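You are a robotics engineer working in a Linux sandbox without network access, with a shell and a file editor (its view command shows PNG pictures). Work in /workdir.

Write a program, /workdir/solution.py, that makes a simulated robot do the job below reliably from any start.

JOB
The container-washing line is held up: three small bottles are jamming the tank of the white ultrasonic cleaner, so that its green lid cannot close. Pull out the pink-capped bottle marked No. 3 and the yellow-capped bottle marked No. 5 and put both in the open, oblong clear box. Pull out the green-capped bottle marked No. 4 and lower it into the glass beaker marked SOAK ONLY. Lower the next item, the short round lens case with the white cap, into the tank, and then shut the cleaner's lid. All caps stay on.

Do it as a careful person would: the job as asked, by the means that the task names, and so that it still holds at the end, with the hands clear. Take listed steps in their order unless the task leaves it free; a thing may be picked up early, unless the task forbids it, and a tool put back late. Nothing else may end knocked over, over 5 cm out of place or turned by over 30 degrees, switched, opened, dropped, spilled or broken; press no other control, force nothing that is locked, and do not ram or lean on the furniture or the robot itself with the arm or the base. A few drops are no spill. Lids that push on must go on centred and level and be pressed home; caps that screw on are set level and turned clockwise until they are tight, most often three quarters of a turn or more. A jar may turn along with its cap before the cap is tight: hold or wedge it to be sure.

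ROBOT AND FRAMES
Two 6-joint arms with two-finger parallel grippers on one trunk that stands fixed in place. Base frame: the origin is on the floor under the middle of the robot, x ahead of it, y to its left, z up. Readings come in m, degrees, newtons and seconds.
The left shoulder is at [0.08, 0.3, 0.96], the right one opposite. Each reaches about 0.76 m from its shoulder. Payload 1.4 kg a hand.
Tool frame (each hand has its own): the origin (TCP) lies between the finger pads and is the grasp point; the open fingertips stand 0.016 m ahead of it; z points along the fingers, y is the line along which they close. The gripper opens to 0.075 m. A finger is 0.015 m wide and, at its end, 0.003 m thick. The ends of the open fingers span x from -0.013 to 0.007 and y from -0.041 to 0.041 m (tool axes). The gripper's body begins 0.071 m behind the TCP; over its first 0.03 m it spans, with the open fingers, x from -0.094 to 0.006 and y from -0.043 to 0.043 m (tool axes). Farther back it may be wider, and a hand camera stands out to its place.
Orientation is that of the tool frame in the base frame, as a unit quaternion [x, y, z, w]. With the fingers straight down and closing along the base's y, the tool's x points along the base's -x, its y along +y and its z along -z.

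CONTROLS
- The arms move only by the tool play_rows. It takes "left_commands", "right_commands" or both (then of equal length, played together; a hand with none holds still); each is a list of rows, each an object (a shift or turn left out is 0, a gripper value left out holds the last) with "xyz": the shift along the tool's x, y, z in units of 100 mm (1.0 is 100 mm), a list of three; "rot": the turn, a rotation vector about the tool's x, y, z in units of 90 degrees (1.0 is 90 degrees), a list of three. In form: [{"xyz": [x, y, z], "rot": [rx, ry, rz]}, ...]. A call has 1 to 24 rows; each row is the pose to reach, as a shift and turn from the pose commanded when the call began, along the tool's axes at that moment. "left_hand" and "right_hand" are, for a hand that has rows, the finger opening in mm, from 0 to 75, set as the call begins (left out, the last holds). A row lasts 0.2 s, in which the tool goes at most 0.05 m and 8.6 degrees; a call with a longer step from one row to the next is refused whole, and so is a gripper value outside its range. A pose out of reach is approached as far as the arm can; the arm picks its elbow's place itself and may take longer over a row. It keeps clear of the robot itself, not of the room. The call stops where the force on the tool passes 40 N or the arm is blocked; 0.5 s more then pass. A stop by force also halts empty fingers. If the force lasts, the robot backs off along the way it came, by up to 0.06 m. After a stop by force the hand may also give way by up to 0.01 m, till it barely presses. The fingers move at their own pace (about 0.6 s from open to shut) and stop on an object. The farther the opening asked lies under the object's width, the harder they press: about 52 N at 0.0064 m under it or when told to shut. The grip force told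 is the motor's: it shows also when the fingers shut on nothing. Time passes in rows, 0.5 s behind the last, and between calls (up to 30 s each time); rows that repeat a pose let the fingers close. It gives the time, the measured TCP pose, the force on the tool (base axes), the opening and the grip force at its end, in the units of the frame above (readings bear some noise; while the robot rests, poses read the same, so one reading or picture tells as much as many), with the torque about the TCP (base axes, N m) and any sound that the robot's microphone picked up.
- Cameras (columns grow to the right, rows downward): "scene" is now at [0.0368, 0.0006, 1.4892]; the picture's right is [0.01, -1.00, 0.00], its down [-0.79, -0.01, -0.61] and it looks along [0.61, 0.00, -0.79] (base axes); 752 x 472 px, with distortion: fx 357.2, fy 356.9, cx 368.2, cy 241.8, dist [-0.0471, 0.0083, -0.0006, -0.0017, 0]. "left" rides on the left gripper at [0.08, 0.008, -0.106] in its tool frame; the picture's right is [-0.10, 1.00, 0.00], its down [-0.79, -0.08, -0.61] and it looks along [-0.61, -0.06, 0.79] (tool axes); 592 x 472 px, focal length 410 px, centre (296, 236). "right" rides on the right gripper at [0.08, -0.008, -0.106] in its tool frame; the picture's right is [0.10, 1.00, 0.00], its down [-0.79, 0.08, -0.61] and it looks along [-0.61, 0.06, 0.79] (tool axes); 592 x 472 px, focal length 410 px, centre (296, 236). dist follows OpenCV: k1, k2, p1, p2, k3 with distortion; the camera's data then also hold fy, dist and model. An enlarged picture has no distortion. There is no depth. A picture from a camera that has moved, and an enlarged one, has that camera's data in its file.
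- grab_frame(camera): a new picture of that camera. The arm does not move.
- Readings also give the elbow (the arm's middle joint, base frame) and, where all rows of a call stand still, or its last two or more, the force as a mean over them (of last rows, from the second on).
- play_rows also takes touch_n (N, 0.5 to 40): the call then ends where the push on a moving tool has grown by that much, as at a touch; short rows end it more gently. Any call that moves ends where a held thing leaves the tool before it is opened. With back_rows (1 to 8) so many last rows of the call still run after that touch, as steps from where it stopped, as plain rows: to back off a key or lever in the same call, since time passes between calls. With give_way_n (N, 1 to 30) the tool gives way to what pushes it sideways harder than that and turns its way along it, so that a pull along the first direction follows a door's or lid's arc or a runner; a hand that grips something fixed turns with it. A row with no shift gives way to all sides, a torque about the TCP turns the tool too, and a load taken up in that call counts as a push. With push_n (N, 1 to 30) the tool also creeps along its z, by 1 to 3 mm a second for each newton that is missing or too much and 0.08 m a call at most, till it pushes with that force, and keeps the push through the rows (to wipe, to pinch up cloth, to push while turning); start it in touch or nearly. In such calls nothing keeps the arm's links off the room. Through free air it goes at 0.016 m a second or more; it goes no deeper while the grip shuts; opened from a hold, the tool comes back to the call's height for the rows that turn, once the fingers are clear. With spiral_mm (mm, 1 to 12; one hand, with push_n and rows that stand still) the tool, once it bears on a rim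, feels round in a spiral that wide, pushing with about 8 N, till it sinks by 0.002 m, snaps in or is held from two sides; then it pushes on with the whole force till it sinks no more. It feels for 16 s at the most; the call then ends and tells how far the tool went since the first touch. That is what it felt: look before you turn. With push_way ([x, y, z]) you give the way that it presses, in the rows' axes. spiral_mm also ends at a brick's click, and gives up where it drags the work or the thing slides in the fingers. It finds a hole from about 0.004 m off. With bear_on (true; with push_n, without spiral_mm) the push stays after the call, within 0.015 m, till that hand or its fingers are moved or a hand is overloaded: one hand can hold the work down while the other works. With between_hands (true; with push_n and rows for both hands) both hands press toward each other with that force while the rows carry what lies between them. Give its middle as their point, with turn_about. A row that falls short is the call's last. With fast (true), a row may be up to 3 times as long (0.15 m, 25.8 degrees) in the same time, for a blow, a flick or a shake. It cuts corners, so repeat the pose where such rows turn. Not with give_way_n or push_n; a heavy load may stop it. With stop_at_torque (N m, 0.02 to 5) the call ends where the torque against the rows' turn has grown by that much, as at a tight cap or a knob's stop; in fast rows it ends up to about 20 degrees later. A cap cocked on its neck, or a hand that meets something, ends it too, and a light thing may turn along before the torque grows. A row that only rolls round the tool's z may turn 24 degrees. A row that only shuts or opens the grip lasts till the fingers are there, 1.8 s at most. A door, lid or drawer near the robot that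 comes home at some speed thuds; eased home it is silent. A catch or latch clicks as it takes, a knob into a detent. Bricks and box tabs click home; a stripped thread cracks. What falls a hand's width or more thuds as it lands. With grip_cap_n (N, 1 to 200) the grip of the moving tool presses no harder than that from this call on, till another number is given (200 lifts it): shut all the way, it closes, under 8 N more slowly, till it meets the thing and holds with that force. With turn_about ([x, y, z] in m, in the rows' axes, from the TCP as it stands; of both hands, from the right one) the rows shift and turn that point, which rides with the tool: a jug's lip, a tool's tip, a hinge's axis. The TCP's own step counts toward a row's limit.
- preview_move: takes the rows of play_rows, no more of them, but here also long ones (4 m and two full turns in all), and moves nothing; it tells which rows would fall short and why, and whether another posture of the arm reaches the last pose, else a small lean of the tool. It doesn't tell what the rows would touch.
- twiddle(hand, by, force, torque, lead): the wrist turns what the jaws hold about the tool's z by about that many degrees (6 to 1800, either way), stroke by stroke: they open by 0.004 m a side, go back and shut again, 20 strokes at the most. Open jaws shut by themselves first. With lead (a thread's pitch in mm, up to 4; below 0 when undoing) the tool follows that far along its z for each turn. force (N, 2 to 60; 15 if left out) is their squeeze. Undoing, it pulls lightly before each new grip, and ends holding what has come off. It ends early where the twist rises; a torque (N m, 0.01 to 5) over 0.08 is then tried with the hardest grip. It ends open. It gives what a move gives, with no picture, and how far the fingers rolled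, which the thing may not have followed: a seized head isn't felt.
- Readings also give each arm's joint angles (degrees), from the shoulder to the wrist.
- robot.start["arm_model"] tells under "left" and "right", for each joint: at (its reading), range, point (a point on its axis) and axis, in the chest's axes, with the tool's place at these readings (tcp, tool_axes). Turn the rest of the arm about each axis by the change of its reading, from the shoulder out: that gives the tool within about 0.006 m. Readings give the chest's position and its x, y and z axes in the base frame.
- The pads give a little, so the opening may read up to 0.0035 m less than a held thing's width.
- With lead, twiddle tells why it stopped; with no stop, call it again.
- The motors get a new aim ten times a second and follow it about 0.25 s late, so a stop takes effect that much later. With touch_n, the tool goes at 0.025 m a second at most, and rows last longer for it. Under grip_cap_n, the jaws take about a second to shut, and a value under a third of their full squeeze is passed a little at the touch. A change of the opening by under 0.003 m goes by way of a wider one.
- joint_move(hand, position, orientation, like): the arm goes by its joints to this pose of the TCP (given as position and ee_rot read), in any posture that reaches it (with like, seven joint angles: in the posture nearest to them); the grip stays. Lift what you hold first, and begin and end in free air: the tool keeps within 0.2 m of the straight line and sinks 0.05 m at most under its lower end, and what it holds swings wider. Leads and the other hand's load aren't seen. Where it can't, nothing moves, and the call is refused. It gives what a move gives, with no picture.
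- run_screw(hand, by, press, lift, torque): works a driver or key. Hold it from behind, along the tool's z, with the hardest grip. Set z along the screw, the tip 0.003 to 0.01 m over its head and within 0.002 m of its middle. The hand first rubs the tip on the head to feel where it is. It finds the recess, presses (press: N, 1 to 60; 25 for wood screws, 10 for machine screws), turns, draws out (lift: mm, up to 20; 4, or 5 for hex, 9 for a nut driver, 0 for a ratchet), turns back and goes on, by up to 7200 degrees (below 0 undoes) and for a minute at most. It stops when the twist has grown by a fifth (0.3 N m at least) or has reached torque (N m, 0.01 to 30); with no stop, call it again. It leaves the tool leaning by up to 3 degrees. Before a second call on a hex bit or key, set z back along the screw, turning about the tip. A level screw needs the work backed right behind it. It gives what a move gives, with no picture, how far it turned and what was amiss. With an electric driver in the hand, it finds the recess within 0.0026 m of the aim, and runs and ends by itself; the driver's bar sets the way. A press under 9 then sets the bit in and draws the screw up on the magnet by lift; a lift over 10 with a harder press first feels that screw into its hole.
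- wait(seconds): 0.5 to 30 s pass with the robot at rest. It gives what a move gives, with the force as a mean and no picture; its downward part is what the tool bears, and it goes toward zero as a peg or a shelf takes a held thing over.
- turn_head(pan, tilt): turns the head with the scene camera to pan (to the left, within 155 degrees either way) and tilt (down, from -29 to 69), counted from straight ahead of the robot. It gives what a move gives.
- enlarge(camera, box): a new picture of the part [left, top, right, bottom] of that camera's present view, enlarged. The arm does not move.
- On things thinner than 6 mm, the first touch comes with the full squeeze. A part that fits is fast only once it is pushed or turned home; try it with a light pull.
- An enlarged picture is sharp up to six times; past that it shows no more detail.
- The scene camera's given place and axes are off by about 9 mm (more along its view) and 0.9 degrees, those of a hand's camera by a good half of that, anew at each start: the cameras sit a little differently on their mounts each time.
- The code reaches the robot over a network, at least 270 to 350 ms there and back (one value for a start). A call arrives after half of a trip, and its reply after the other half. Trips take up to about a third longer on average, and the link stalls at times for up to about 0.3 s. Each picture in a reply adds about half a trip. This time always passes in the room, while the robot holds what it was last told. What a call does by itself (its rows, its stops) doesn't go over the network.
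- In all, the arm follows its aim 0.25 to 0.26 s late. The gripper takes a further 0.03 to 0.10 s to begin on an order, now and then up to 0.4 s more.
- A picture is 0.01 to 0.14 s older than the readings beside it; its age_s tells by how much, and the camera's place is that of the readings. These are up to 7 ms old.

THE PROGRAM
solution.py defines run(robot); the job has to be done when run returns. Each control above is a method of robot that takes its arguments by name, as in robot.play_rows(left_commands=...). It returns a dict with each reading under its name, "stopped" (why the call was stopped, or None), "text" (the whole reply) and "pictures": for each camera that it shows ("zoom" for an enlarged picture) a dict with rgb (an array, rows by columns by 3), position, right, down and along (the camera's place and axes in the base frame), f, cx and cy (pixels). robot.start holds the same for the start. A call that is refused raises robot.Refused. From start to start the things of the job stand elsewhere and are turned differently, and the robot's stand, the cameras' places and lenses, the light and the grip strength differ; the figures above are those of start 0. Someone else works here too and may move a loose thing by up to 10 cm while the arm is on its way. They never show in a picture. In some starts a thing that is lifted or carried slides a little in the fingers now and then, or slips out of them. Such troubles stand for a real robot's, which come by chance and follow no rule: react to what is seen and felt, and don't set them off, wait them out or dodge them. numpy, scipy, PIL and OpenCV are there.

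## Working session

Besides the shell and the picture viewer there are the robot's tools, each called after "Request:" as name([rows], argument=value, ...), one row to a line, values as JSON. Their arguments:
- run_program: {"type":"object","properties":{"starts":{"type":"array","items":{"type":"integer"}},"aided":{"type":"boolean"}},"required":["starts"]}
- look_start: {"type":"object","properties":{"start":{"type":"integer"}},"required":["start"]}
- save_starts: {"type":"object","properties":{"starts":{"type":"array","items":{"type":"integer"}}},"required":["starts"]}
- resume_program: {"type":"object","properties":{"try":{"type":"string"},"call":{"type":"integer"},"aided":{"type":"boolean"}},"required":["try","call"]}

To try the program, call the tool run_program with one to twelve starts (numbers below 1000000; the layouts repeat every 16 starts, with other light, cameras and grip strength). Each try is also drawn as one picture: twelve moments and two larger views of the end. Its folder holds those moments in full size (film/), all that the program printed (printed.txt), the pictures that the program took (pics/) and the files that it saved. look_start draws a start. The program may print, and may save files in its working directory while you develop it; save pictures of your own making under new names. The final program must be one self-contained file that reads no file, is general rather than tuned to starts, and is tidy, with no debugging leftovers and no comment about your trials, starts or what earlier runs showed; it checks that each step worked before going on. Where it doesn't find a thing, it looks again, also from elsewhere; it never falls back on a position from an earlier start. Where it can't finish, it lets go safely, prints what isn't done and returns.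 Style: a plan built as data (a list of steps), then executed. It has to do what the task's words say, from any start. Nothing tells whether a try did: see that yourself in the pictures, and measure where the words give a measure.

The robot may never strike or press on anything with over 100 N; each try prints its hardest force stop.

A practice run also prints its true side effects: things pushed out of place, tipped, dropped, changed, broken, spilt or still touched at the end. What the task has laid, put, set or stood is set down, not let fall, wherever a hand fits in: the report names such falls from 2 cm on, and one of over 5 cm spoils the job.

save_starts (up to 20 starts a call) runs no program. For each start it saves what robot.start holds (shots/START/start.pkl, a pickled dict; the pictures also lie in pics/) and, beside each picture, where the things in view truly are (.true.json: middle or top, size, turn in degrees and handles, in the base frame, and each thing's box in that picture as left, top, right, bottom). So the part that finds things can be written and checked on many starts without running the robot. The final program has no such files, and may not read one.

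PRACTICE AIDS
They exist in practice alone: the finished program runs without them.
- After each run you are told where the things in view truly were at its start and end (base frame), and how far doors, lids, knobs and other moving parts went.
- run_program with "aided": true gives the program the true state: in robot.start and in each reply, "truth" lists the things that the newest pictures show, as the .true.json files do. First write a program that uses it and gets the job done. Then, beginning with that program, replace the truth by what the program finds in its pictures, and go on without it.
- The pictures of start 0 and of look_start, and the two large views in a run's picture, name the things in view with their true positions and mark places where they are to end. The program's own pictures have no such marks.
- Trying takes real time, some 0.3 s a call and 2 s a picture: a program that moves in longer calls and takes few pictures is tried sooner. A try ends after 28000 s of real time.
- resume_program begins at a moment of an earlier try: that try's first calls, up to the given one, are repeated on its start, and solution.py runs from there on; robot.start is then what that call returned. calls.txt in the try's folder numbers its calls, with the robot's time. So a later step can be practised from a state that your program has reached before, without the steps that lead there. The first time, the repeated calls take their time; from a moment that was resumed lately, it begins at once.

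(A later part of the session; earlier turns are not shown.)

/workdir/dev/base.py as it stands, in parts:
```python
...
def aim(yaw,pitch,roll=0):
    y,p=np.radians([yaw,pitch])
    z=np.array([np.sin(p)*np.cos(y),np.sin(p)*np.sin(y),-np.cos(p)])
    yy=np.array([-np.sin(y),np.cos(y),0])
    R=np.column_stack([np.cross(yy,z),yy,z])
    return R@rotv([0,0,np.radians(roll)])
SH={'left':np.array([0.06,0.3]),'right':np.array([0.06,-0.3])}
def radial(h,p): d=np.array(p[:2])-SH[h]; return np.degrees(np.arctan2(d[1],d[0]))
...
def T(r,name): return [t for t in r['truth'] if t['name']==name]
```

Request:
run_program(starts=[0,2], aided=true)

```text
start 0: the program ran to its end; ended at 158 s after 115 calls; force stops 0; side effects: none; picture: runs/004_start0/film.png
truly, at the start (base frame, m): travel bottle middle [0.6, 0.088, 0.902], turned -90.0 degrees; travel box middle [0.493, 0.336, 0.83], turned 35.0 degrees; travel bottle middle [0.6, 0.04, 0.902], turned -90.0 degrees; travel bottle middle [0.6, -0.008, 0.902], turned -90.0 degrees; soaking beaker middle [0.588, -0.207, 0.847], turned 70.0 degrees; ultrasonic cleaner middle [0.602, 0.04, 0.859], turned -90.0 degrees; ultrasonic cleaner lid middle [0.667, 0.04, 0.99], turned to 88.0 degrees (shut 0.0, open 105.0); dial middle [0.47, -0.33, 0.848], turned to 0.0 degrees (shut 0.0, open 355.0); kitchen timer middle [0.47, -0.33, 0.817], turned -90.0 degrees; ultrasonic cleaner time key middle [0.532, 0.084, 0.853], slid to -0.0 (shut 0.0, open 0.002); sponge middle [0.47, 0.54, 0.816]; lens case cap middle [0.44, -0.04, 0.833], turned -90.0 degrees; travel bottle cap middle [0.6, 0.088, 0.935], turned -90.0 degrees; kitchen roll middle [0.7, -0.33, 0.915], turned -90.0 degrees; spray bottle trigger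 middle [0.663, 0.42, 1.025], turned to -0.0 degrees (shut 0.0, open 20.0); ultrasonic cleaner start key middle [0.532, -0.004, 0.853], slid to -0.0 (shut 0.0, open 0.002)
truly, at the end (base frame, m): travel box middle [0.493, 0.336, 0.83], turned 35.0 degrees; travel bottle middle [0.476, 0.322, 0.844], turned -65.0 degrees; soaking beaker middle [0.595, -0.209, 0.847], turned 62.0 degrees; lens case middle [0.609, 0.037, 0.88], turned -74.0 degrees; ultrasonic cleaner middle [0.602, 0.04, 0.859], turned -90.0 degrees; ultrasonic cleaner lid middle [0.6, 0.04, 0.924], turned to -0.0 degrees (shut 0.0, open 105.0); lens case cap middle [0.609, 0.037, 0.895], turned -74.0 degrees; ultrasonic cleaner start key middle [0.532, -0.004, 0.853], slid to -0.0 (shut 0.0, open 0.002); ultrasonic cleaner time key middle [0.532, 0.084, 0.853], slid to -0.0 (shut 0.0, open 0.002); dial middle [0.47, -0.33, 0.848], turned to 0.0 degrees (shut 0.0, open 355.0); kitchen timer middle [0.47, -0.33, 0.817], turned -90.0 degrees; travel bottle cap middle [0.603, -0.204, 0.877], turned -112.0 degrees; ultrasonic cleaner cord middle [0.746, -0.14, 0.827]; ultrasonic cleaner plug middle [0.788, -0.2, 0.96], turned -90.0 degrees; spray bottle trigger middle [0.663, 0.42, 1.025], turned to -0.0 degrees (shut 0.0, open 20.0); top sideboard drawer middle [0.511, 0.11, 0.631], slid to 0.0 (shut 0.0, open 0.308)
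truly, parts that move: ultrasonic cleaner lid turns from 0 (shut) to 105 (open) degrees: 88 at the start, -0 to 88.1 on the way, -0 at the end; dial turns from 0 (shut) to 355 (open) degrees: 0 at the start, 0 to 0 on the way, 0 at the end; ultrasonic cleaner time key slides from 0 (shut) to 2 (open) mm: -0 at the start, -0 to -0 on the way, -0 at the end; spray bottle trigger turns from 0 (shut) to 20 (open) degrees: -0 at the start, -0 to -0 on the way, -0 at the end; ultrasonic cleaner start key slides from 0 (shut) to 2 (open) mm: -0 at the start, -0 to -0 on the way, -0 at the end; kitchen scale tare button slides from 0 (shut) to 2 (open) mm: -0 at the start, -0 to -0 on the way, -0 at the end; top sideboard drawer slides from 0 (shut) to 308 (open) mm: 0 at the start, 0 to 0 on the way, 0 at the end
7 0.1] F [7.3, -3.8, 1.3] w 0.0363 51.9  []
    low true-read [ 2. -3.  2.] tilt 0 [0.804, 0.883]
left t 126.6 aim [0.608 0.04  0.889] err mm [-1.5  0.1 19.3] rot [0.3 1.  0. ] F [-2.6, 1.7, -1.1] w 0.0363 51.9 stopped in row 2 (left hand): the force on the tool changed by as much as was asked; the commanded pose now lies on the row's line, as far along as the tool got []
    down true-read [ 2. -3.  3.] tilt 0 [0.804, 0.883]
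left grip 50 0.0503 0.0 [0.5, -0.5, 0.8] None
    released true-read [  2.  -3. -13.] tilt 0 [0.804, 0.883]
left t 131.1 aim [0.5894 0.048  0.9618] err mm [ 0.7 -0.9 -8.9] rot [0.2 0.9 0. ] F [7.4, -3.7, 0.2] w 0.0503 0.1  []
left t 132.8 aim [0.5724 0.0561 1.0451] err mm [ 1.8 -0.9 -6.3] rot [-0.8 -1.2 -0.1] F [-3.4, 1.8, -0.8] w 0.0503 0.0  []
left t 135.4 aim [0.545 0.04  1.065] err mm [ 2.4 -0.3  0.1] rot [-0.1  0.1 -0.1] F [5.3, -3.4, 1.6] w 0.0664 0.0  []
left t 137.4 aim [0.615 0.04  1.065] err mm [-5.2  1.2  0.8] rot [-0.1 -0.3  0.4] F [-6.7, 3.4, -0.5] w 0.0664 0.0  []
left t 139.5 aim [0.659 0.04  1.065] err mm [-0.5 -0.6 -1. ] rot [-0.1 -0.2 -0.1] F [-7.0, 3.2, -1.0] w 0.0664 0.1  []
left grip 0 0.044 14.4 [-3.3, 1.3, -0.8] None
left grip 0 0.044 14.2 [-2.3, 1.8, -0.5] None
left t 146.4 aim [0.627  0.04   1.0615] err mm [ 6.5 -1.4  0.6] rot [-0.7 -1.2  0.3] F [7.9, -5.7, 1.5] w 0.0435 13.7  []
[{'name': 'ultrasonic cleaner lid', 'centre': [0.655, 0.04, 0.989], 'handles': [[0.64, 0.04, 1.059]], 'moves': 'turns', 'axis': [0.0, 1.0, 0.0], 'pivot': [0.668, 0.04, 0.922], 'now': 77.7, 'shut_open': [0.0, 105.0]}]
left t 148.6 aim [0.5924 0.04   1.0484] err mm [0.2 0.8 0.3] rot [-0.5  0.2 -0.1] F [3.4, -2.8, 0.3] w 0.0435 14.0  []
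[{'name': 'ultrasonic cleaner lid', 'centre': [0.636, 0.04, 0.982], 'handles': [[0.599, 0.04, 1.044]], 'moves': 'turns', 'axis': [0.0, 1.0, 0.0], 'pivot': [0.668, 0.04, 0.922], 'now': 59.9, 'shut_open': [0.0, 105.0]}]
left t 150.9 aim [0.5627 0.04   1.0267] err mm [1.1 0.6 1.8] rot [ 0.  -0.2  0.2] F [5.8, -4.9, 0.8] w 0.0435 13.8  []
[{'name': 'ultrasonic cleaner lid', 'centre': [0.621, 0.04, 0.971], 'handles': [[0.57, 0.04, 1.022]], 'moves': 'turns', 'axis': [0.0, 1.0, 0.0], 'pivot': [0.668, 0.04, 0.922], 'now': 44.9, 'shut_open': [0.0, 105.0]}]
left grip 66 0.0658 0.0 [0.1, 0.8, -0.3] None
[{'name': 'ultrasonic cleaner lid', 'centre': [0.6, 0.04, 0.924], 'handles': [[0.528, 0.04, 0.923]], 'moves': 'turns', 'axis': [0.0, 1.0, 0.0], 'pivot': [0.668, 0.04, 0.922], 'now': -0.0, 'shut_open': [0.0, 105.0]}]

start 2: the program ran to its end; ended at 150 s after 114 calls; force stops 0; side effects: none; picture: runs/004_start2/film.png
truly, at the start (base frame, m): travel bottle middle [0.65, -0.012, 0.902], turned -90.0 degrees; travel box middle [0.506, 0.2, 0.83], turned -109.0 degrees; travel bottle middle [0.65, -0.06, 0.902], turned -90.0 degrees; travel bottle middle [0.65, -0.108, 0.902], turned -90.0 degrees; soaking beaker middle [0.521, -0.248, 0.847], turned 44.0 degrees; lens case middle [0.49, -0.14, 0.818], turned -90.0 degrees; ultrasonic cleaner middle [0.652, -0.06, 0.859], turned -90.0 degrees; ultrasonic cleaner lid middle [0.717, -0.06, 0.99], turned to 88.0 degrees (shut 0.0, open 105.0); dial middle [0.52, -0.43, 0.848], turned to 0.0 degrees (shut 0.0, open 355.0); lens case cap middle [0.49, -0.14, 0.833], turned -90.0 degrees; kitchen timer middle [0.52, -0.43, 0.817], turned -90.0 degrees; sponge middle [0.52, 0.44, 0.816]; ultrasonic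 cleaner start key middle [0.582, -0.104, 0.853], slid to -0.0 (shut 0.0, open 0.002); travel bottle cap middle [0.65, -0.108, 0.935], turned -90.0 degrees; ultrasonic cleaner time key middle [0.582, -0.016, 0.853], slid to -0.0 (shut 0.0, open 0.002); spray bottle trigger middle [0.713, 0.32, 1.025], turned to -0.0 degrees (shut 0.0, open 20.0)
truly, at the end (base frame, m): travel bottle middle [0.521, 0.227, 0.844], turned -71.0 degrees; travel box middle [0.506, 0.2, 0.83], turned -109.0 degrees; travel bottle middle [0.499, 0.171, 0.844], turned -75.0 degrees; soaking beaker middle [0.523, -0.249, 0.847], turned 45.0 degrees; lens case middle [0.653, -0.066, 0.88], turned -89.0 degrees; ultrasonic cleaner middle [0.652, -0.06, 0.859], turned -90.0 degrees; ultrasonic cleaner lid middle [0.726, -0.06, 0.989], turned to 95.2 degrees (shut 0.0, open 105.0); lens case cap middle [0.653, -0.066, 0.895], turned -89.0 degrees; ultrasonic cleaner start key middle [0.582, -0.104, 0.853], slid to -0.0 (shut 0.0, open 0.002); ultrasonic cleaner time key middle [0.582, -0.016, 0.853], slid to -0.0 (shut 0.0, open 0.002); travel bottle cap middle [0.53, -0.253, 0.877], turned -105.0 degrees; travel bottle cap middle [0.499, 0.171, 0.877], turned -75.0 degrees; sponge middle [0.52, 0.44, 0.816]; ultrasonic cleaner cord middle [0.796, -0.24, 0.827]; ultrasonic cleaner plug middle [0.838, -0.3, 0.96], turned -90.0 degrees; travel bottle cap middle [0.521, 0.227, 0.877], turned -71.0 degrees
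truly, parts that move: ultrasonic cleaner lid turns from 0 (shut) to 105 (open) degrees: 88 at the start, 88 to 95.2 on the way, 95.2 at the end; dial turns from 0 (shut) to 355 (open) degrees: 0 at the start, 0 to 0 on the way, 0 at the end; ultrasonic cleaner start key slides from 0 (shut) to 2 (open) mm: -0 at the start, -0 to -0 on the way, -0 at the end; ultrasonic cleaner time key slides from 0 (shut) to 2 (open) mm: -0 at the start, -0 to -0 on the way, -0 at the end; spray bottle trigger turns from 0 (shut) to 20 (open) degrees: -0 at the start, -0 to -0 on the way, -0 at the end; top sideboard drawer slides from 0 (shut) to 308 (open) mm: 0 at the start, 0 to 0 on the way, 0 at the end
[]
    low true-read [ 4. -4. -3.] tilt 3 [0.804, 0.883]
right t 118.4 aim [ 0.658 -0.06   0.889] err mm [-5.7 -2.5 10.8] rot [-1.1  2.5 -0.1] F [-3.6, -1.1, 0.4] w 0.0365 51.6 stopped in row 2 (right hand): the force on the tool changed by as much as was asked; the commanded pose now lies on the row's line, as far along as the tool got []
    down true-read [ 3. -3. -1.] tilt 3 [0.804, 0.883]
right grip 50 0.0505 0.0 [4.1, 2.4, 0.7] None
    released true-read [ 1. -4. -4.] tilt 0 [0.804, 0.883]
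right t 122.8 aim [ 0.6319 -0.0706  0.9498] err mm [ 0.2 -1.6 -8.7] rot [-0.3  0.9 -0.2] F [10.2, 4.0, 1.5] w 0.0505 0.1  []
right t 124.4 aim [ 0.6116 -0.0787  1.0302] err mm [ 0.1  0.  -3.4] rot [0. 0. 0.] F [-3.8, -1.2, -4.5] w 0.0505 0.1  []
right t 126.7 aim [ 0.595 -0.06   1.065] err mm [-0.   0.8  6.8] rot [ 0.4 -0.5  0.4] F [5.3, 3.3, 1.1] w 0.0653 0.1  []
right t 128.6 aim [ 0.665 -0.06   1.065] err mm [-3.9 -1.5  5.8] rot [ 0.4 -0.8 -0.2] F [-6.8, -3.5, -2.7] w 0.0653 0.1  []
right t 130.7 aim [ 0.709 -0.06   1.065] err mm [-1.   1.4  5.3] rot [ 0.1 -0.1  0.1] F [-10.9, -4.1, -2.0] w 0.0653 0.1  []
right grip 0 0.0 0.0 [-5.3, -2.4, -0.5] None
right grip 0 0.0 0.1 [-4.7, -2.1, -1.1] None
right t 139.8 aim [ 0.677  -0.06    1.0615] err mm [ 4.3 -1.3 -8.6] rot [-0.7  0.4 -0.3] F [5.6, 2.5, -0.5] w 0.0 0.1  []
[{'name': 'ultrasonic cleaner lid', 'centre': [0.726, -0.06, 0.989], 'handles': [[0.732, -0.06, 1.061]], 'moves': 'turns', 'axis': [0.0, 1.0, 0.0], 'pivot': [0.718, -0.06, 0.922], 'now': 95.2, 'shut_open': [0.0, 105.0]}]
right t 141.9 aim [ 0.6424 -0.06    1.0484] err mm [ 2.1  1.6 -1.5] rot [0.1 0.4 0.4] F [10.5, 5.7, 1.0] w 0.0 0.0  []
[{'name': 'ultrasonic cleaner lid', 'centre': [0.726, -0.06, 0.989], 'handles': [[0.732, -0.06, 1.061]], 'moves': 'turns', 'axis': [0.0, 1.0, 0.0], 'pivot': [0.718, -0.06, 0.922], 'now': 95.2, 'shut_open': [0.0, 105.0]}]
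right t 144.1 aim [ 0.6127 -0.06    1.0267] err mm [-2.4  0.4 -0.1] rot [ 0.   0.2 -0.3] F [9.1, 5.4, 1.5] w 0.0 0.2  []
[{'name': 'ultrasonic cleaner lid', 'centre': [0.726, -0.06, 0.989], 'handles': [[0.732, -0.06, 1.061]], 'moves': 'turns', 'axis': [0.0, 1.0, 0.0], 'pivot': [0.718, -0.06, 0.922], 'now': 95.2, 'shut_open': [0.0, 105.0]}]
right grip 66 0.0662 0.0 [3.1, 1.2, 0.2] None
[{'name': 'ultrasonic cleaner lid', 'centre': [0.726, -0.06, 0.989], 'handles': [[0.732, -0.06, 1.061]], 'moves': 'turns', 'axis': [0.0, 1.0, 0.0], 'pivot': [0.718, -0.06, 0.922], 'now': 95.2, 'shut_open': [0.0, 105.0]}]
```

```bash
cd /workdir; cut -c1-200 runs/004_start0/printed.txt | sed 's/stopped in row.*/TOUCH/' | head -130
```

```text
left t 1.5 aim [0.3967 0.2992 0.9853] err mm [-0.9  0.3 -4.1] rot [0.1 0.7 0.1] F [-3.9, -0.2, -3.6] w 0.0749 0.1  []
left t 3.6 aim [0.27 0.42 1.  ] err mm [2.3 0.3 3.2] rot [ 0.4 -0.4  0.3] F [2.2, 1.2, 3.6] w 0.0749 0.1  []
right t 5.2 aim [ 0.3985 -0.303   0.9845] err mm [ 0.   0.3 -5.1] rot [-0.   0.6 -0. ] F [-2.3, 0.0, -2.0] w 0.0751 0.0  []
right t 7.2 aim [ 0.27 -0.42  1.  ] err mm [-1.6  0.2  3.2] rot [-0.2 -0.2  0. ] F [3.0, -0.6, 2.7] w 0.0751 0.1  []
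pitch 35
left t 15.0 aim [0.5466 0.109  1.0489] err mm [-4.2  2.6  8.6] rot [-0.8 -0.8  0.3] F [-6.3, 3.9, -4.4] w 0.0442 0.1  []
    pre1 true-read [  58.  -24. -123.] tilt 0 [0.862, 0.941]
left t 17.0 aim [0.5733 0.0985 0.978 ] err mm [-0.4 -3.3  3.9] rot [-0.3 -0.5 -0.4] F [1.1, -1.2, 4.1] w 0.0442 0.0  []
    pre2 true-read [ 27.  -7. -47.] tilt 0 [0.862, 0.941]
left t 19.2 aim [0.6   0.088 0.937] err mm [-4.4 -0.6 -5.3] rot [ 0.4  0.9 -0.3] F [-6.8, 3.3, -1.0] w 0.0442 0.0  []
left grip 0 0.0252 51.9 [1.3, -0.4, 3.0] None
    gripped true-read [ 2. -1.  1.] tilt 2 [0.862, 0.943]
left t 23.5 aim [0.5926 0.0909 1.022 ] err mm [ -0.5   0.4 -13.1] rot [ 0.7  1.6 -0.2] F [8.4, -3.3, 2.6] w 0.0252 52.1  []
    lifted true-read [ 2. -2.  0.] tilt 3 [0.935, 1.016]
left t 26.9 aim [0.4778 0.3486 1.    ] err mm [ 1.3 -0.2 -1.1] rot [-0.1  0.2  0.1] F [5.6, 0.4, 2.4] w 0.0252 52.4  []
    over true-read [2. 1. 2.] tilt 2 [0.927, 1.007]
left t 28.7 aim [0.5176 0.3532 0.968 ] err mm [-5.2 -0.5  2.9] rot [-0.1  0.2  0.1] F [-3.1, -0.6, -1.1] w 0.0252 51.7  []
    over2 true-read [3. 0. 2.] tilt 2 [0.899, 0.979]
left t 31.4 aim [0.5176 0.3532 0.903 ] err mm [ 5.5 -0.2  8.3] rot [ 0.  -0.9 -0. ] F [-2.7, -0.9, 1.3] w 0.0252 51.5  []
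    low true-read [2. 1. 3.] tilt 1 [0.84, 0.92]
left t 34.8 aim [0.5176 0.3532 0.87  ] err mm [-0.5 -0.8  6.3] rot [-0.1  0.3 -0. ] F [-1.8, -1.0, -1.1] w 0.0252 51.8 TOUCH
    down true-read [3. 2. 2.] tilt 2 [0.804, 0.885]
left grip 42 0.0424 0.0 [-3.0, -0.7, -0.8] None
    released true-read [ 1.  0. -1.] tilt 0 [0.804, 0.883]
left t 39.3 aim [0.5001 0.3508 0.9322] err mm [-0.6  0.4 -6.9] rot [-0.1  0.8  0.1] F [0.4, -1.5, -3.3] w 0.0424 0.1  []
left t 41.0 aim [0.483  0.3488 1.0167] err mm [ 1.1 -0.1  0.7] rot [-0.1 -0.1 -0.1] F [-1.5, -0.1, -3.3] w 0.0424 0.0  []
pitch 39
left t 44.0 aim [0.5433 0.0673 1.0447] err mm [-2.7  3.1 13.3] rot [-0.1 -1.3  0.3] F [1.4, -1.8, 1.3] w 0.0442 0.0  []
    pre1 true-read [  59.  -30. -123.] tilt 0 [0.862, 0.941]
left t 46.0 aim [0.5716 0.0537 0.9759] err mm [ 1.4 -1.4  2. ] rot [ 0.1 -0.5 -0.1] F [2.0, -1.1, 2.8] w 0.0442 0.0  []
    pre2 true-read [ 27. -12. -43.] tilt 0 [0.862, 0.941]
left t 48.4 aim [0.6   0.04  0.937] err mm [-3.6  0.7 -6. ] rot [ 0.4  0.7 -0.2] F [-11.0, 4.2, -3.1] w 0.0442 0.0  []
left grip 0 0.0252 52.2 [0.0, -0.3, 1.5] None
    gripped true-read [ 2. -1.  0.] tilt 1 [0.863, 0.944]
left t 52.7 aim [0.5928 0.0435 1.022 ] err mm [ -0.7  -0.4 -19.6] rot [ 0.6  1.9 -0.3] F [-0.3, -0.2, -1.7] w 0.0252 51.7  []
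    lifted true-read [ 2. -2.  1.] tilt 2 [0.929, 1.009]
left t 56.2 aim [0.4285 0.317  1.    ] err mm [ 3.6 -1.7  8.1] rot [-0.3 -1.4  0. ] F [5.5, -1.5, 1.9] w 0.0252 52.0  []
    over true-read [ 3. -0.  3.] tilt 0 [0.938, 1.018]
left t 58.1 aim [0.4684 0.3188 0.968 ] err mm [-6.6 -1.3 -2.1] rot [-0.3  0.9  0.1] F [-5.8, -1.2, -1.9] w 0.0252 51.6  []
    over2 true-read [ 2. -1.  3.] tilt 2 [0.895, 0.976]
left t 60.7 aim [0.4684 0.3188 0.903 ] err mm [3.8 1.9 5.5] rot [-0.1 -0.6 -0.1] F [-1.3, -1.6, 1.5] w 0.0252 52.0  []
    low true-read [ 3. -1.  4.] tilt 1 [0.838, 0.918]
left t 64.3 aim [0.4684 0.3188 0.87  ] err mm [4.  2.3 4.7] rot [ 0.3 -1.4  0. ] F [1.0, -0.2, 0.5] w 0.0252 51.4 TOUCH
    down true-read [3. 1. 3.] tilt 0 [0.804, 0.884]
left grip 42 0.0423 0.1 [-0.5, 0.6, -0.1] None
    released true-read [4. 1. 3.] tilt 0 [0.804, 0.883]
left t 68.9 aim [0.4528 0.3202 0.9271] err mm [-1.5  0.4 -6.3] rot [0.1 0.6 0.1] F [3.5, -0.3, -1.6] w 0.0423 0.2  []
left t 70.5 aim [0.434  0.3194 1.0104] err mm [-1.   0.4 -0. ] rot [0.1 0.1 0.1] F [1.5, -0.5, -2.1] w 0.0423 0.1  []
left t 72.8 aim [0.27 0.42 1.  ] err mm [4.  0.5 4.5] rot [ 0.2 -0.9 -0. ] F [4.6, 0.9, 2.5] w 0.0423 0.1  []
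pitch 42
right t 76.8 aim [ 0.5411 -0.0398  1.0423] err mm [ 1.6 -3.5  3.9] rot [ 0.4 -0.6 -0.5] F [-9.8, -5.3, -6.7] w 0.0438 0.1  []
    pre1 true-read [  57.   35. -111.] tilt 0 [0.862, 0.941]
right t 78.8 aim [ 0.5706 -0.0239  0.9752] err mm [ 0.7 -2.4  5. ] rot [ 0.2 -0.2 -0.2] F [1.4, 0.7, 3.2] w 0.0438 0.1  []
    pre2 true-read [ 29.  18. -45.] tilt 0 [0.862, 0.941]
right t 81.1 aim [ 0.6   -0.008  0.938] err mm [-0.3  3.6 -1.7] rot [ 0.4 -0.2  0.5] F [-10.2, -6.6, -1.8] w 0.0438 0.1  []
right grip 0 0.0327 52.1 [-7.5, -4.8, -0.1] None
    gripped true-read [  3. -10.  -0.] tilt 6 [0.861, 0.945]
right t 85.4 aim [ 0.593  -0.0118  1.023 ] err mm [ -0.3   1.3 -10.8] rot [-0.7  1.1  0.2] F [9.9, 5.9, 3.2] w 0.0327 52.0  []
    lifted true-read [  1. -10.  -6.] tilt 6 [0.931, 1.014]
right t 88.1 aim [ 0.5535 -0.2131  1.    ] err mm [-2.9  1.9 -6. ] rot [-0.2  1.  -0.3] F [4.4, 1.9, 1.8] w 0.0327 52.1  []
    over true-read [ 3. -3.  3.] tilt 6 [0.921, 1.005]
right t 89.9 aim [ 0.5929 -0.2061  0.969 ] err mm [-3.2  0.3  9. ] rot [ 0.3 -0.7 -0.1] F [-11.7, -1.5, -4.0] w 0.0327 51.5  []
    over2 true-read [ 2. -3.  3.] tilt 6 [0.906, 0.989]
right t 92.6 aim [ 0.5929 -0.2061  0.904 ] err mm [5.3 1.  7.3] rot [ 0.4 -1.1  0.1] F [-2.1, -0.6, 2.2] w 0.0327 51.9  []
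    low true-read [ 2. -4.  4.] tilt 6 [0.839, 0.923]
right t 94.7 aim [ 0.5929 -0.2061  0.871 ] err mm [ 3.2  0.8 33.6] rot [ 0.3 -0.1  0.2] F [-4.1, -0.6, -1.3] w 0.0327 52.0 TOUCH
    down true-read [ 2. -4.  2.] tilt 6 [0.832, 0.916]
right grip 34 0.0339 0.1 [-4.2, -0.6, -1.0] None
    released true-read [  6.   1. -31.] tilt 0 [0.804, 0.883]
right t 99.0 aim [ 0.5773 -0.2087  0.9602] err mm [  0.4   0.3 -11.3] rot [-0.1  0.9  0.2] F [3.3, 0.7, -1.1] w 0.0339 0.0  []
right t 100.7 aim [ 0.5576 -0.2122  1.0425] err mm [ 1.2 -0.   0.7] rot [-0.  -0.1 -0. ] F [-3.7, -0.5, -4.7] w 0.0339 0.1  []
right t 104.1 aim [ 0.27 -0.42  1.  ] err mm [ 2.  -2.   6.4] rot [-0.4 -1.1 -0.1] F [0.7, -0.6, 1.4] w 0.0339 0.0  []
pitch 39
left t 108.3 aim [ 0.38  -0.04   0.985] err mm [0.1 4.5 2.3] rot [ 0.1 -0.1  0.5] F [-5.8, 5.2, -3.2] w 0.0423 0.1  []
left t 110.0 aim [0.3931 0.002  0.9427] err mm [-0.  -5.2 -5.5] rot [ 0.4  0.2 -0.2] F [3.0, -3.4, 1.5] w 0.0583 0.0  []
    pre1 true-read [  47.  -37. -104.] tilt 0 [0.804, 0.883]
left t 112.1 aim [ 0.4166 -0.019   0.8739] err mm [-0.6 -2.8  9.8] rot [-0.7 -0.7 -0.2] F [-0.2, 0.0, 1.3] w 0.0583 0.0  []
    pre2 true-read [ 24. -18. -51.] tilt 0 [0.804, 0.883]
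left t 114.2 aim [ 0.44  -0.04   0.835] err mm [-4.4  2.7 -4.4] rot [0.5 0.7 0. ] F [-4.8, 2.7, 1.4] w 0.0583 0.0  []
left grip 0 0.0363 51.5 [-3.5, 1.2, 2.5] None
    gripped true-read [ 1. -5.  3.] tilt 0 [0.804, 0.883]
left t 118.5 aim [ 0.44  -0.04   0.985] err mm [  2.    1.8 -12. ] rot [ 0.9  0.9 -0. ] F [1.1, -0.6, -1.9] w 0.0363 51.9  []
left t 120.5 aim [0.5719 0.0571 0.98  ] err mm [-1.1 -2.6 11.9] rot [-0.8 -1.  -0.4] F [-10.8, 4.9, -4.5] w 0.0363 51.7  []
    over true-read [ 3. -4.  4.] tilt 2 [0.804, 0.883]
left t 122.4 aim [0.608 0.04  0.967] err mm [-6.5  0.8  3. ] rot [-0.1  0.2 -0.1] F [-3.3, 1.5, -0.8] w 0.0363 52.0  []
    over2 true-read [ 5. -6. 13.] tilt 2 [0.804, 0.883]
left t 124.8 aim [0.608 0.04  0.922] err mm [-0.5  0.3 -9.8] rot [0.  0.7 0.1] F [7.3, -3.8, 1.3] w 0.0363 51.9  []
    low true-read [ 2. -3.  2.] tilt 0 [0.804, 0.883]
left t 126.6 aim [0.608 0.04  0.889] err mm [-1.5  0.1 19.3] rot [0.3 1.  0. ] F [-2.6, 1.7, -1.1] w 0.0363 51.9 TOUCH
    down true-read [ 2. -3.  3.] tilt 0 [0.804, 0.883]
left grip 50 0.0503 0.0 [0.5, -0.5, 0.8] None
    released true-read [  2.  -3. -13.] tilt 0 [0.804, 0.883]
left t 131.1 aim [0.5894 0.048  0.9618] err mm [ 0.7 -0.9 -8.9] rot [0.2 0.9 0. ] F [7.4, -3.7, 0.2] w 0.0503 0.1  []
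left t 132.8 aim [0.5724 0.0561 1.0451] err mm [ 1.8 -0.9 -6.3] rot [-0.8 -1.2 -0.1] F [-3.4, 1.8, -0.8] w 0.0503 0.0  []
left t 135.4 aim [0.545 0.04  1.065] err mm [ 2.4 -0.3  0.1] rot [-0.1  0.1 -0.1] F [5.3, -3.4, 1.6] w 0.0664 0.0  []
left t 137.4 aim [0.615 0.04  1.065] err mm [-5.2  1.2  0.8] rot [-0.1 -0.3  0.4] F [-6.7, 3.4, -0.5] w 0.0664 0.0  []
left t 139.5 aim [0.659 0.04  1.065] err mm [-0.5 -0.6 -1. ] rot [-0.1 -0.2 -0.1] F [-7.0, 3.2, -1.0] w 0.0664 0.1  []
left grip 0 0.044 14.4 [-3.3, 1.3, -0.8] None
left grip 0 0.044 14.2 [-2.3, 1.8, -0.5] None
left t 146.4 aim [0.627  0.04   1.0615] err mm [ 6.5 -1.4  0.6] rot [-0.7 -1.2  0.3] F [7.9, -5.7, 1.5] w 0.0435 13.7  []
[{'name': 'ultrasonic cleaner lid', 'centre': [0.655, 0.04, 0.989], 'handles': [[0.64, 0.04, 1.059]], 'moves': 'turns', 'axis': [0.0, 1.0, 0.0], 'pivot': [0.668, 0.04, 0.922], 'now': 77.7, 'shut_open'
left t 148.6 aim [0.5924 0.04   1.0484] err mm [0.2 0.8 0.3] rot [-0.5  0.2 -0.1] F [3.4, -2.8, 0.3] w 0.0435 14.0  []
[{'name': 'ultrasonic cleaner lid', 'centre': [0.636, 0.04, 0.982], 'handles': [[0.599, 0.04, 1.044]], 'moves': 'turns', 'axis': [0.0, 1.0, 0.0], 'pivot': [0.668, 0.04, 0.922], 'now': 59.9, 'shut_open
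left t 150.9 aim [0.5627 0.04   1.0267] err mm [1.1 0.6 1.8] rot [ 0.  -0.2  0.2] F [5.8, -4.9, 0.8] w 0.0435 13.8  []
[{'name': 'ultrasonic cleaner lid', 'centre': [0.621, 0.04, 0.971], 'handles': [[0.57, 0.04, 1.022]], 'moves': 'turns', 'axis': [0.0, 1.0, 0.0], 'pivot': [0.668, 0.04, 0.922], 'now': 44.9, 'shut_open'
left grip 66 0.0658 0.0 [0.1, 0.8, -0.3] None
[{'name': 'ultrasonic cleaner lid', 'centre': [0.6, 0.04, 0.924], 'handles': [[0.528, 0.04, 0.923]], 'moves': 'turns', 'axis': [0.0, 1.0, 0.0], 'pivot': [0.668, 0.04, 0.922], 'now': -0.0, 'shut_open':
```

View /workdir/runs/004_start0/film.png

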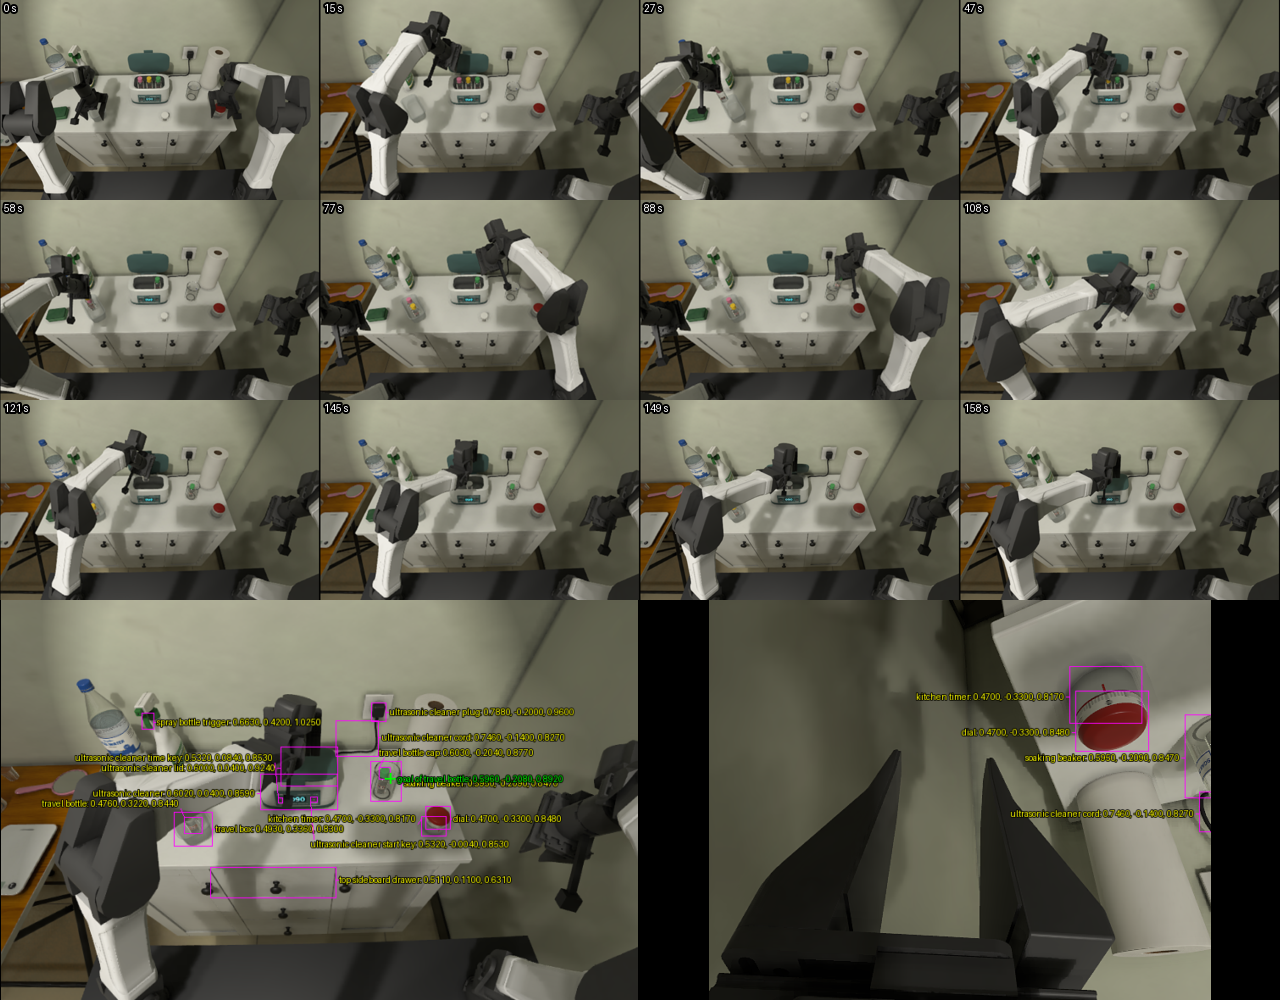

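```bash
cd /workdir; cat > dev/e3.py <<'E'
def run(robot):
    rng=np.random.default_rng(1)
    s=robot.start; last=s; log=[]
    cmd={h:(np.array(s[h+'_position']),Rot.from_quat(s[h+'_ee_rot']).as_matrix()) for h in SH}
    def mv(tg,step=0.03,hold=0,tag=''):
        nonlocal last
        n=1
        for h in SH:
            p0,R0=cmd[h];p,R=tg[h]
            n=int(max(n,np.ceil(np.linalg.norm(p-p0)/step),np.ceil(Rot.from_matrix(R0.T@R).magnitude()/np.radians(7))))
        a={}
        for h in SH:
            p0,R0=cmd[h];p,R=tg[h]; d=R0.T@(p-p0); w=Rot.from_matrix(R0.T@R).as_rotvec()
            rows=[{'xyz':list(d*10*i/n),'rot':list(w/(np.pi/2)*i/n)} for i in range(1,n+1)]
            a[h+'_commands']=rows+[rows[-1]]*hold; cmd[h]=(p.copy(),R.copy())
        last=robot.play_rows(**a)
        log.append(dict(tag=tag,cmd=dict(cmd),r={k:v for k,v in last.items() if k not in('truth','pictures','text')}))
    def wait(t):
        r=robot.wait(seconds=t); log.append(dict(tag='wait',cmd=dict(cmd),r={k:v for k,v in r.items() if k not in('truth','pictures','text')}))
    mv({h:(cmd[h][0]+[0,0,0.1],cmd[h][1]) for h in SH})
    def both(p,th): 
        return {'left':(np.array(p),aim(radial('left',p),th)),'right':(np.array(p)*[1,-1,1],aim(-radial('left',p),th))}
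    for c,th in (([0.62,0.16,0.99],55),([0.48,0.2,0.98],45)):
        c=np.array(c); mv(both(c,th),tag='big'); wait(1); wait(3)
        for ax in (2,0,1):
            p=c.copy()
            for d in [2]*6+[-2]*12+[2]*6:
                p[ax]+=d/1000; mv(both(p,th),tag='s%d'%ax)
        for k in range(16):
            mv(both(c+rng.uniform(-0.025,0.025,3),th+rng.uniform(-4,4)),step=0.012,hold=2*(k%2),tag='rand')
            if k%4==0: wait(2)
    pickle.dump((log,s['arm_model']),open('log.pkl','wb'))
E
cat dev/base.py dev/e3.py > solution.py
```

```text
(no output)
```

Request:
run_program(starts=[2,21], aided=true)

```text
start 2: the program ran to its end; ended at 244 s after 191 calls; force stops 0; side effects: none; picture: runs/005_start2/film.png
truly, at the start (base frame, m): travel bottle middle [0.65, -0.012, 0.902], turned -90.0 degrees; travel box middle [0.506, 0.2, 0.83], turned -109.0 degrees; travel bottle middle [0.65, -0.06, 0.902], turned -90.0 degrees; travel bottle middle [0.65, -0.108, 0.902], turned -90.0 degrees; soaking beaker middle [0.521, -0.248, 0.847], turned 44.0 degrees; lens case middle [0.49, -0.14, 0.818], turned -90.0 degrees; ultrasonic cleaner middle [0.652, -0.06, 0.859], turned -90.0 degrees; ultrasonic cleaner lid middle [0.717, -0.06, 0.99], turned to 88.0 degrees (shut 0.0, open 105.0); dial middle [0.52, -0.43, 0.848], turned to 0.0 degrees (shut 0.0, open 355.0); lens case cap middle [0.49, -0.14, 0.833], turned -90.0 degrees; kitchen timer middle [0.52, -0.43, 0.817], turned -90.0 degrees; sponge middle [0.52, 0.44, 0.816]; ultrasonic cleaner start key middle [0.582, -0.104, 0.853], slid to -0.0 (shut 0.0, open 0.002); travel bottle cap middle [0.65, -0.108, 0.935], turned -90.0 degrees; ultrasonic cleaner time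 key middle [0.582, -0.016, 0.853], slid to -0.0 (shut 0.0, open 0.002); spray bottle trigger middle [0.713, 0.32, 1.025], turned to -0.0 degrees (shut 0.0, open 20.0)
truly, at the end (base frame, m): travel bottle middle [0.65, -0.012, 0.902], turned -90.0 degrees; travel box middle [0.506, 0.2, 0.83], turned -109.0 degrees; travel bottle middle [0.65, -0.06, 0.902], turned -90.0 degrees; travel bottle middle [0.65, -0.108, 0.902], turned -90.0 degrees; soaking beaker middle [0.521, -0.248, 0.847], turned 44.0 degrees; ultrasonic cleaner middle [0.652, -0.06, 0.859], turned -90.0 degrees; ultrasonic cleaner lid middle [0.717, -0.06, 0.99], turned to 88.0 degrees (shut 0.0, open 105.0); lens case cap middle [0.49, -0.14, 0.833], turned -90.0 degrees; ultrasonic cleaner start key middle [0.582, -0.104, 0.853], slid to -0.0 (shut 0.0, open 0.002); travel bottle cap middle [0.65, -0.108, 0.935], turned -90.0 degrees; travel bottle cap middle [0.65, -0.06, 0.935], turned -90.0 degrees; ultrasonic cleaner time key middle [0.582, -0.016, 0.853], slid to -0.0 (shut 0.0, open 0.002); travel bottle cap middle [0.65, -0.012, 0.935], turned -90.0 degrees; dial middle [0.52, -0.43, 0.848], turned to 0.0 degrees (shut 0.0, open 355.0); spray bottle trigger middle [0.713, 0.32, 1.025], turned to -0.0 degrees (shut 0.0, open 20.0); kitchen timer middle [0.52, -0.43, 0.817], turned -90.0 degrees
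truly, parts that move: ultrasonic cleaner lid turns from 0 (shut) to 105 (open) degrees: 88 at the start, 88 to 88 on the way, 88 at the end; dial turns from 0 (shut) to 355 (open) degrees: 0 at the start, 0 to 0 on the way, 0 at the end; ultrasonic cleaner start key slides from 0 (shut) to 2 (open) mm: -0 at the start, -0 to -0 on the way, -0 at the end; ultrasonic cleaner time key slides from 0 (shut) to 2 (open) mm: -0 at the start, -0 to -0 on the way, -0 at the end; spray bottle trigger turns from 0 (shut) to 20 (open) degrees: -0 at the start, -0 to -0 on the way, -0 at the end

start 21: the program ran to its end; ended at 245 s after 191 calls; force stops 0; side effects: none; picture: runs/005_start21/film.png
truly, at the start (base frame, m): travel bottle middle [0.65, -0.012, 0.902], turned -90.0 degrees; travel box middle [0.559, 0.214, 0.83], turned -16.0 degrees; travel bottle middle [0.65, -0.06, 0.902], turned -90.0 degrees; travel bottle middle [0.65, -0.108, 0.902], turned -90.0 degrees; soaking beaker middle [0.495, -0.259, 0.847], turned 80.0 degrees; lens case middle [0.49, -0.14, 0.818], turned -90.0 degrees; ultrasonic cleaner middle [0.652, -0.06, 0.859], turned -90.0 degrees; ultrasonic cleaner lid middle [0.717, -0.06, 0.99], turned to 88.0 degrees (shut 0.0, open 105.0); dial middle [0.52, -0.43, 0.848], turned to 0.0 degrees (shut 0.0, open 355.0); kitchen timer middle [0.52, -0.43, 0.817], turned -90.0 degrees; lens case cap middle [0.49, -0.14, 0.833], turned -90.0 degrees; sponge middle [0.52, 0.44, 0.816]; ultrasonic cleaner start key middle [0.582, -0.104, 0.853], slid to -0.0 (shut 0.0, open 0.002); travel bottle cap middle [0.65, -0.108, 0.935], turned -90.0 degrees; ultrasonic cleaner time key middle [0.582, -0.016, 0.853], slid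 to -0.0 (shut 0.0, open 0.002); spray bottle trigger middle [0.713, 0.32, 1.025], turned to -0.0 degrees (shut 0.0, open 20.0)
truly, at the end (base frame, m): travel bottle middle [0.65, -0.012, 0.902], turned -90.0 degrees; travel box middle [0.559, 0.214, 0.83], turned -16.0 degrees; travel bottle middle [0.65, -0.06, 0.902], turned -90.0 degrees; travel bottle middle [0.65, -0.108, 0.902], turned -90.0 degrees; soaking beaker middle [0.495, -0.259, 0.847], turned 80.0 degrees; ultrasonic cleaner middle [0.652, -0.06, 0.859], turned -90.0 degrees; ultrasonic cleaner lid middle [0.717, -0.06, 0.99], turned to 88.0 degrees (shut 0.0, open 105.0); lens case cap middle [0.49, -0.14, 0.833], turned -90.0 degrees; ultrasonic cleaner start key middle [0.582, -0.104, 0.853], slid to -0.0 (shut 0.0, open 0.002); travel bottle cap middle [0.65, -0.108, 0.935], turned -90.0 degrees; travel bottle cap middle [0.65, -0.06, 0.935], turned -90.0 degrees; ultrasonic cleaner time key middle [0.582, -0.016, 0.853], slid to -0.0 (shut 0.0, open 0.002); travel bottle cap middle [0.65, -0.012, 0.935], turned -90.0 degrees; dial middle [0.52, -0.43, 0.848], turned to 0.0 degrees (shut 0.0, open 355.0); spray bottle trigger middle [0.713, 0.32, 1.025], turned to -0.0 degrees (shut 0.0, open 20.0); kitchen timer middle [0.52, -0.43, 0.817], turned -90.0 degrees
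truly, parts that move: ultrasonic cleaner lid turns from 0 (shut) to 105 (open) degrees: 88 at the start, 88 to 88 on the way, 88 at the end; dial turns from 0 (shut) to 355 (open) degrees: 0 at the start, 0 to 0 on the way, 0 at the end; ultrasonic cleaner start key slides from 0 (shut) to 2 (open) mm: -0 at the start, -0 to -0 on the way, -0 at the end; ultrasonic cleaner time key slides from 0 (shut) to 2 (open) mm: -0 at the start, -0 to -0 on the way, -0 at the end; spray bottle trigger turns from 0 (shut) to 20 (open) degrees: -0 at the start, -0 to -0 on the way, -0 at the end
```

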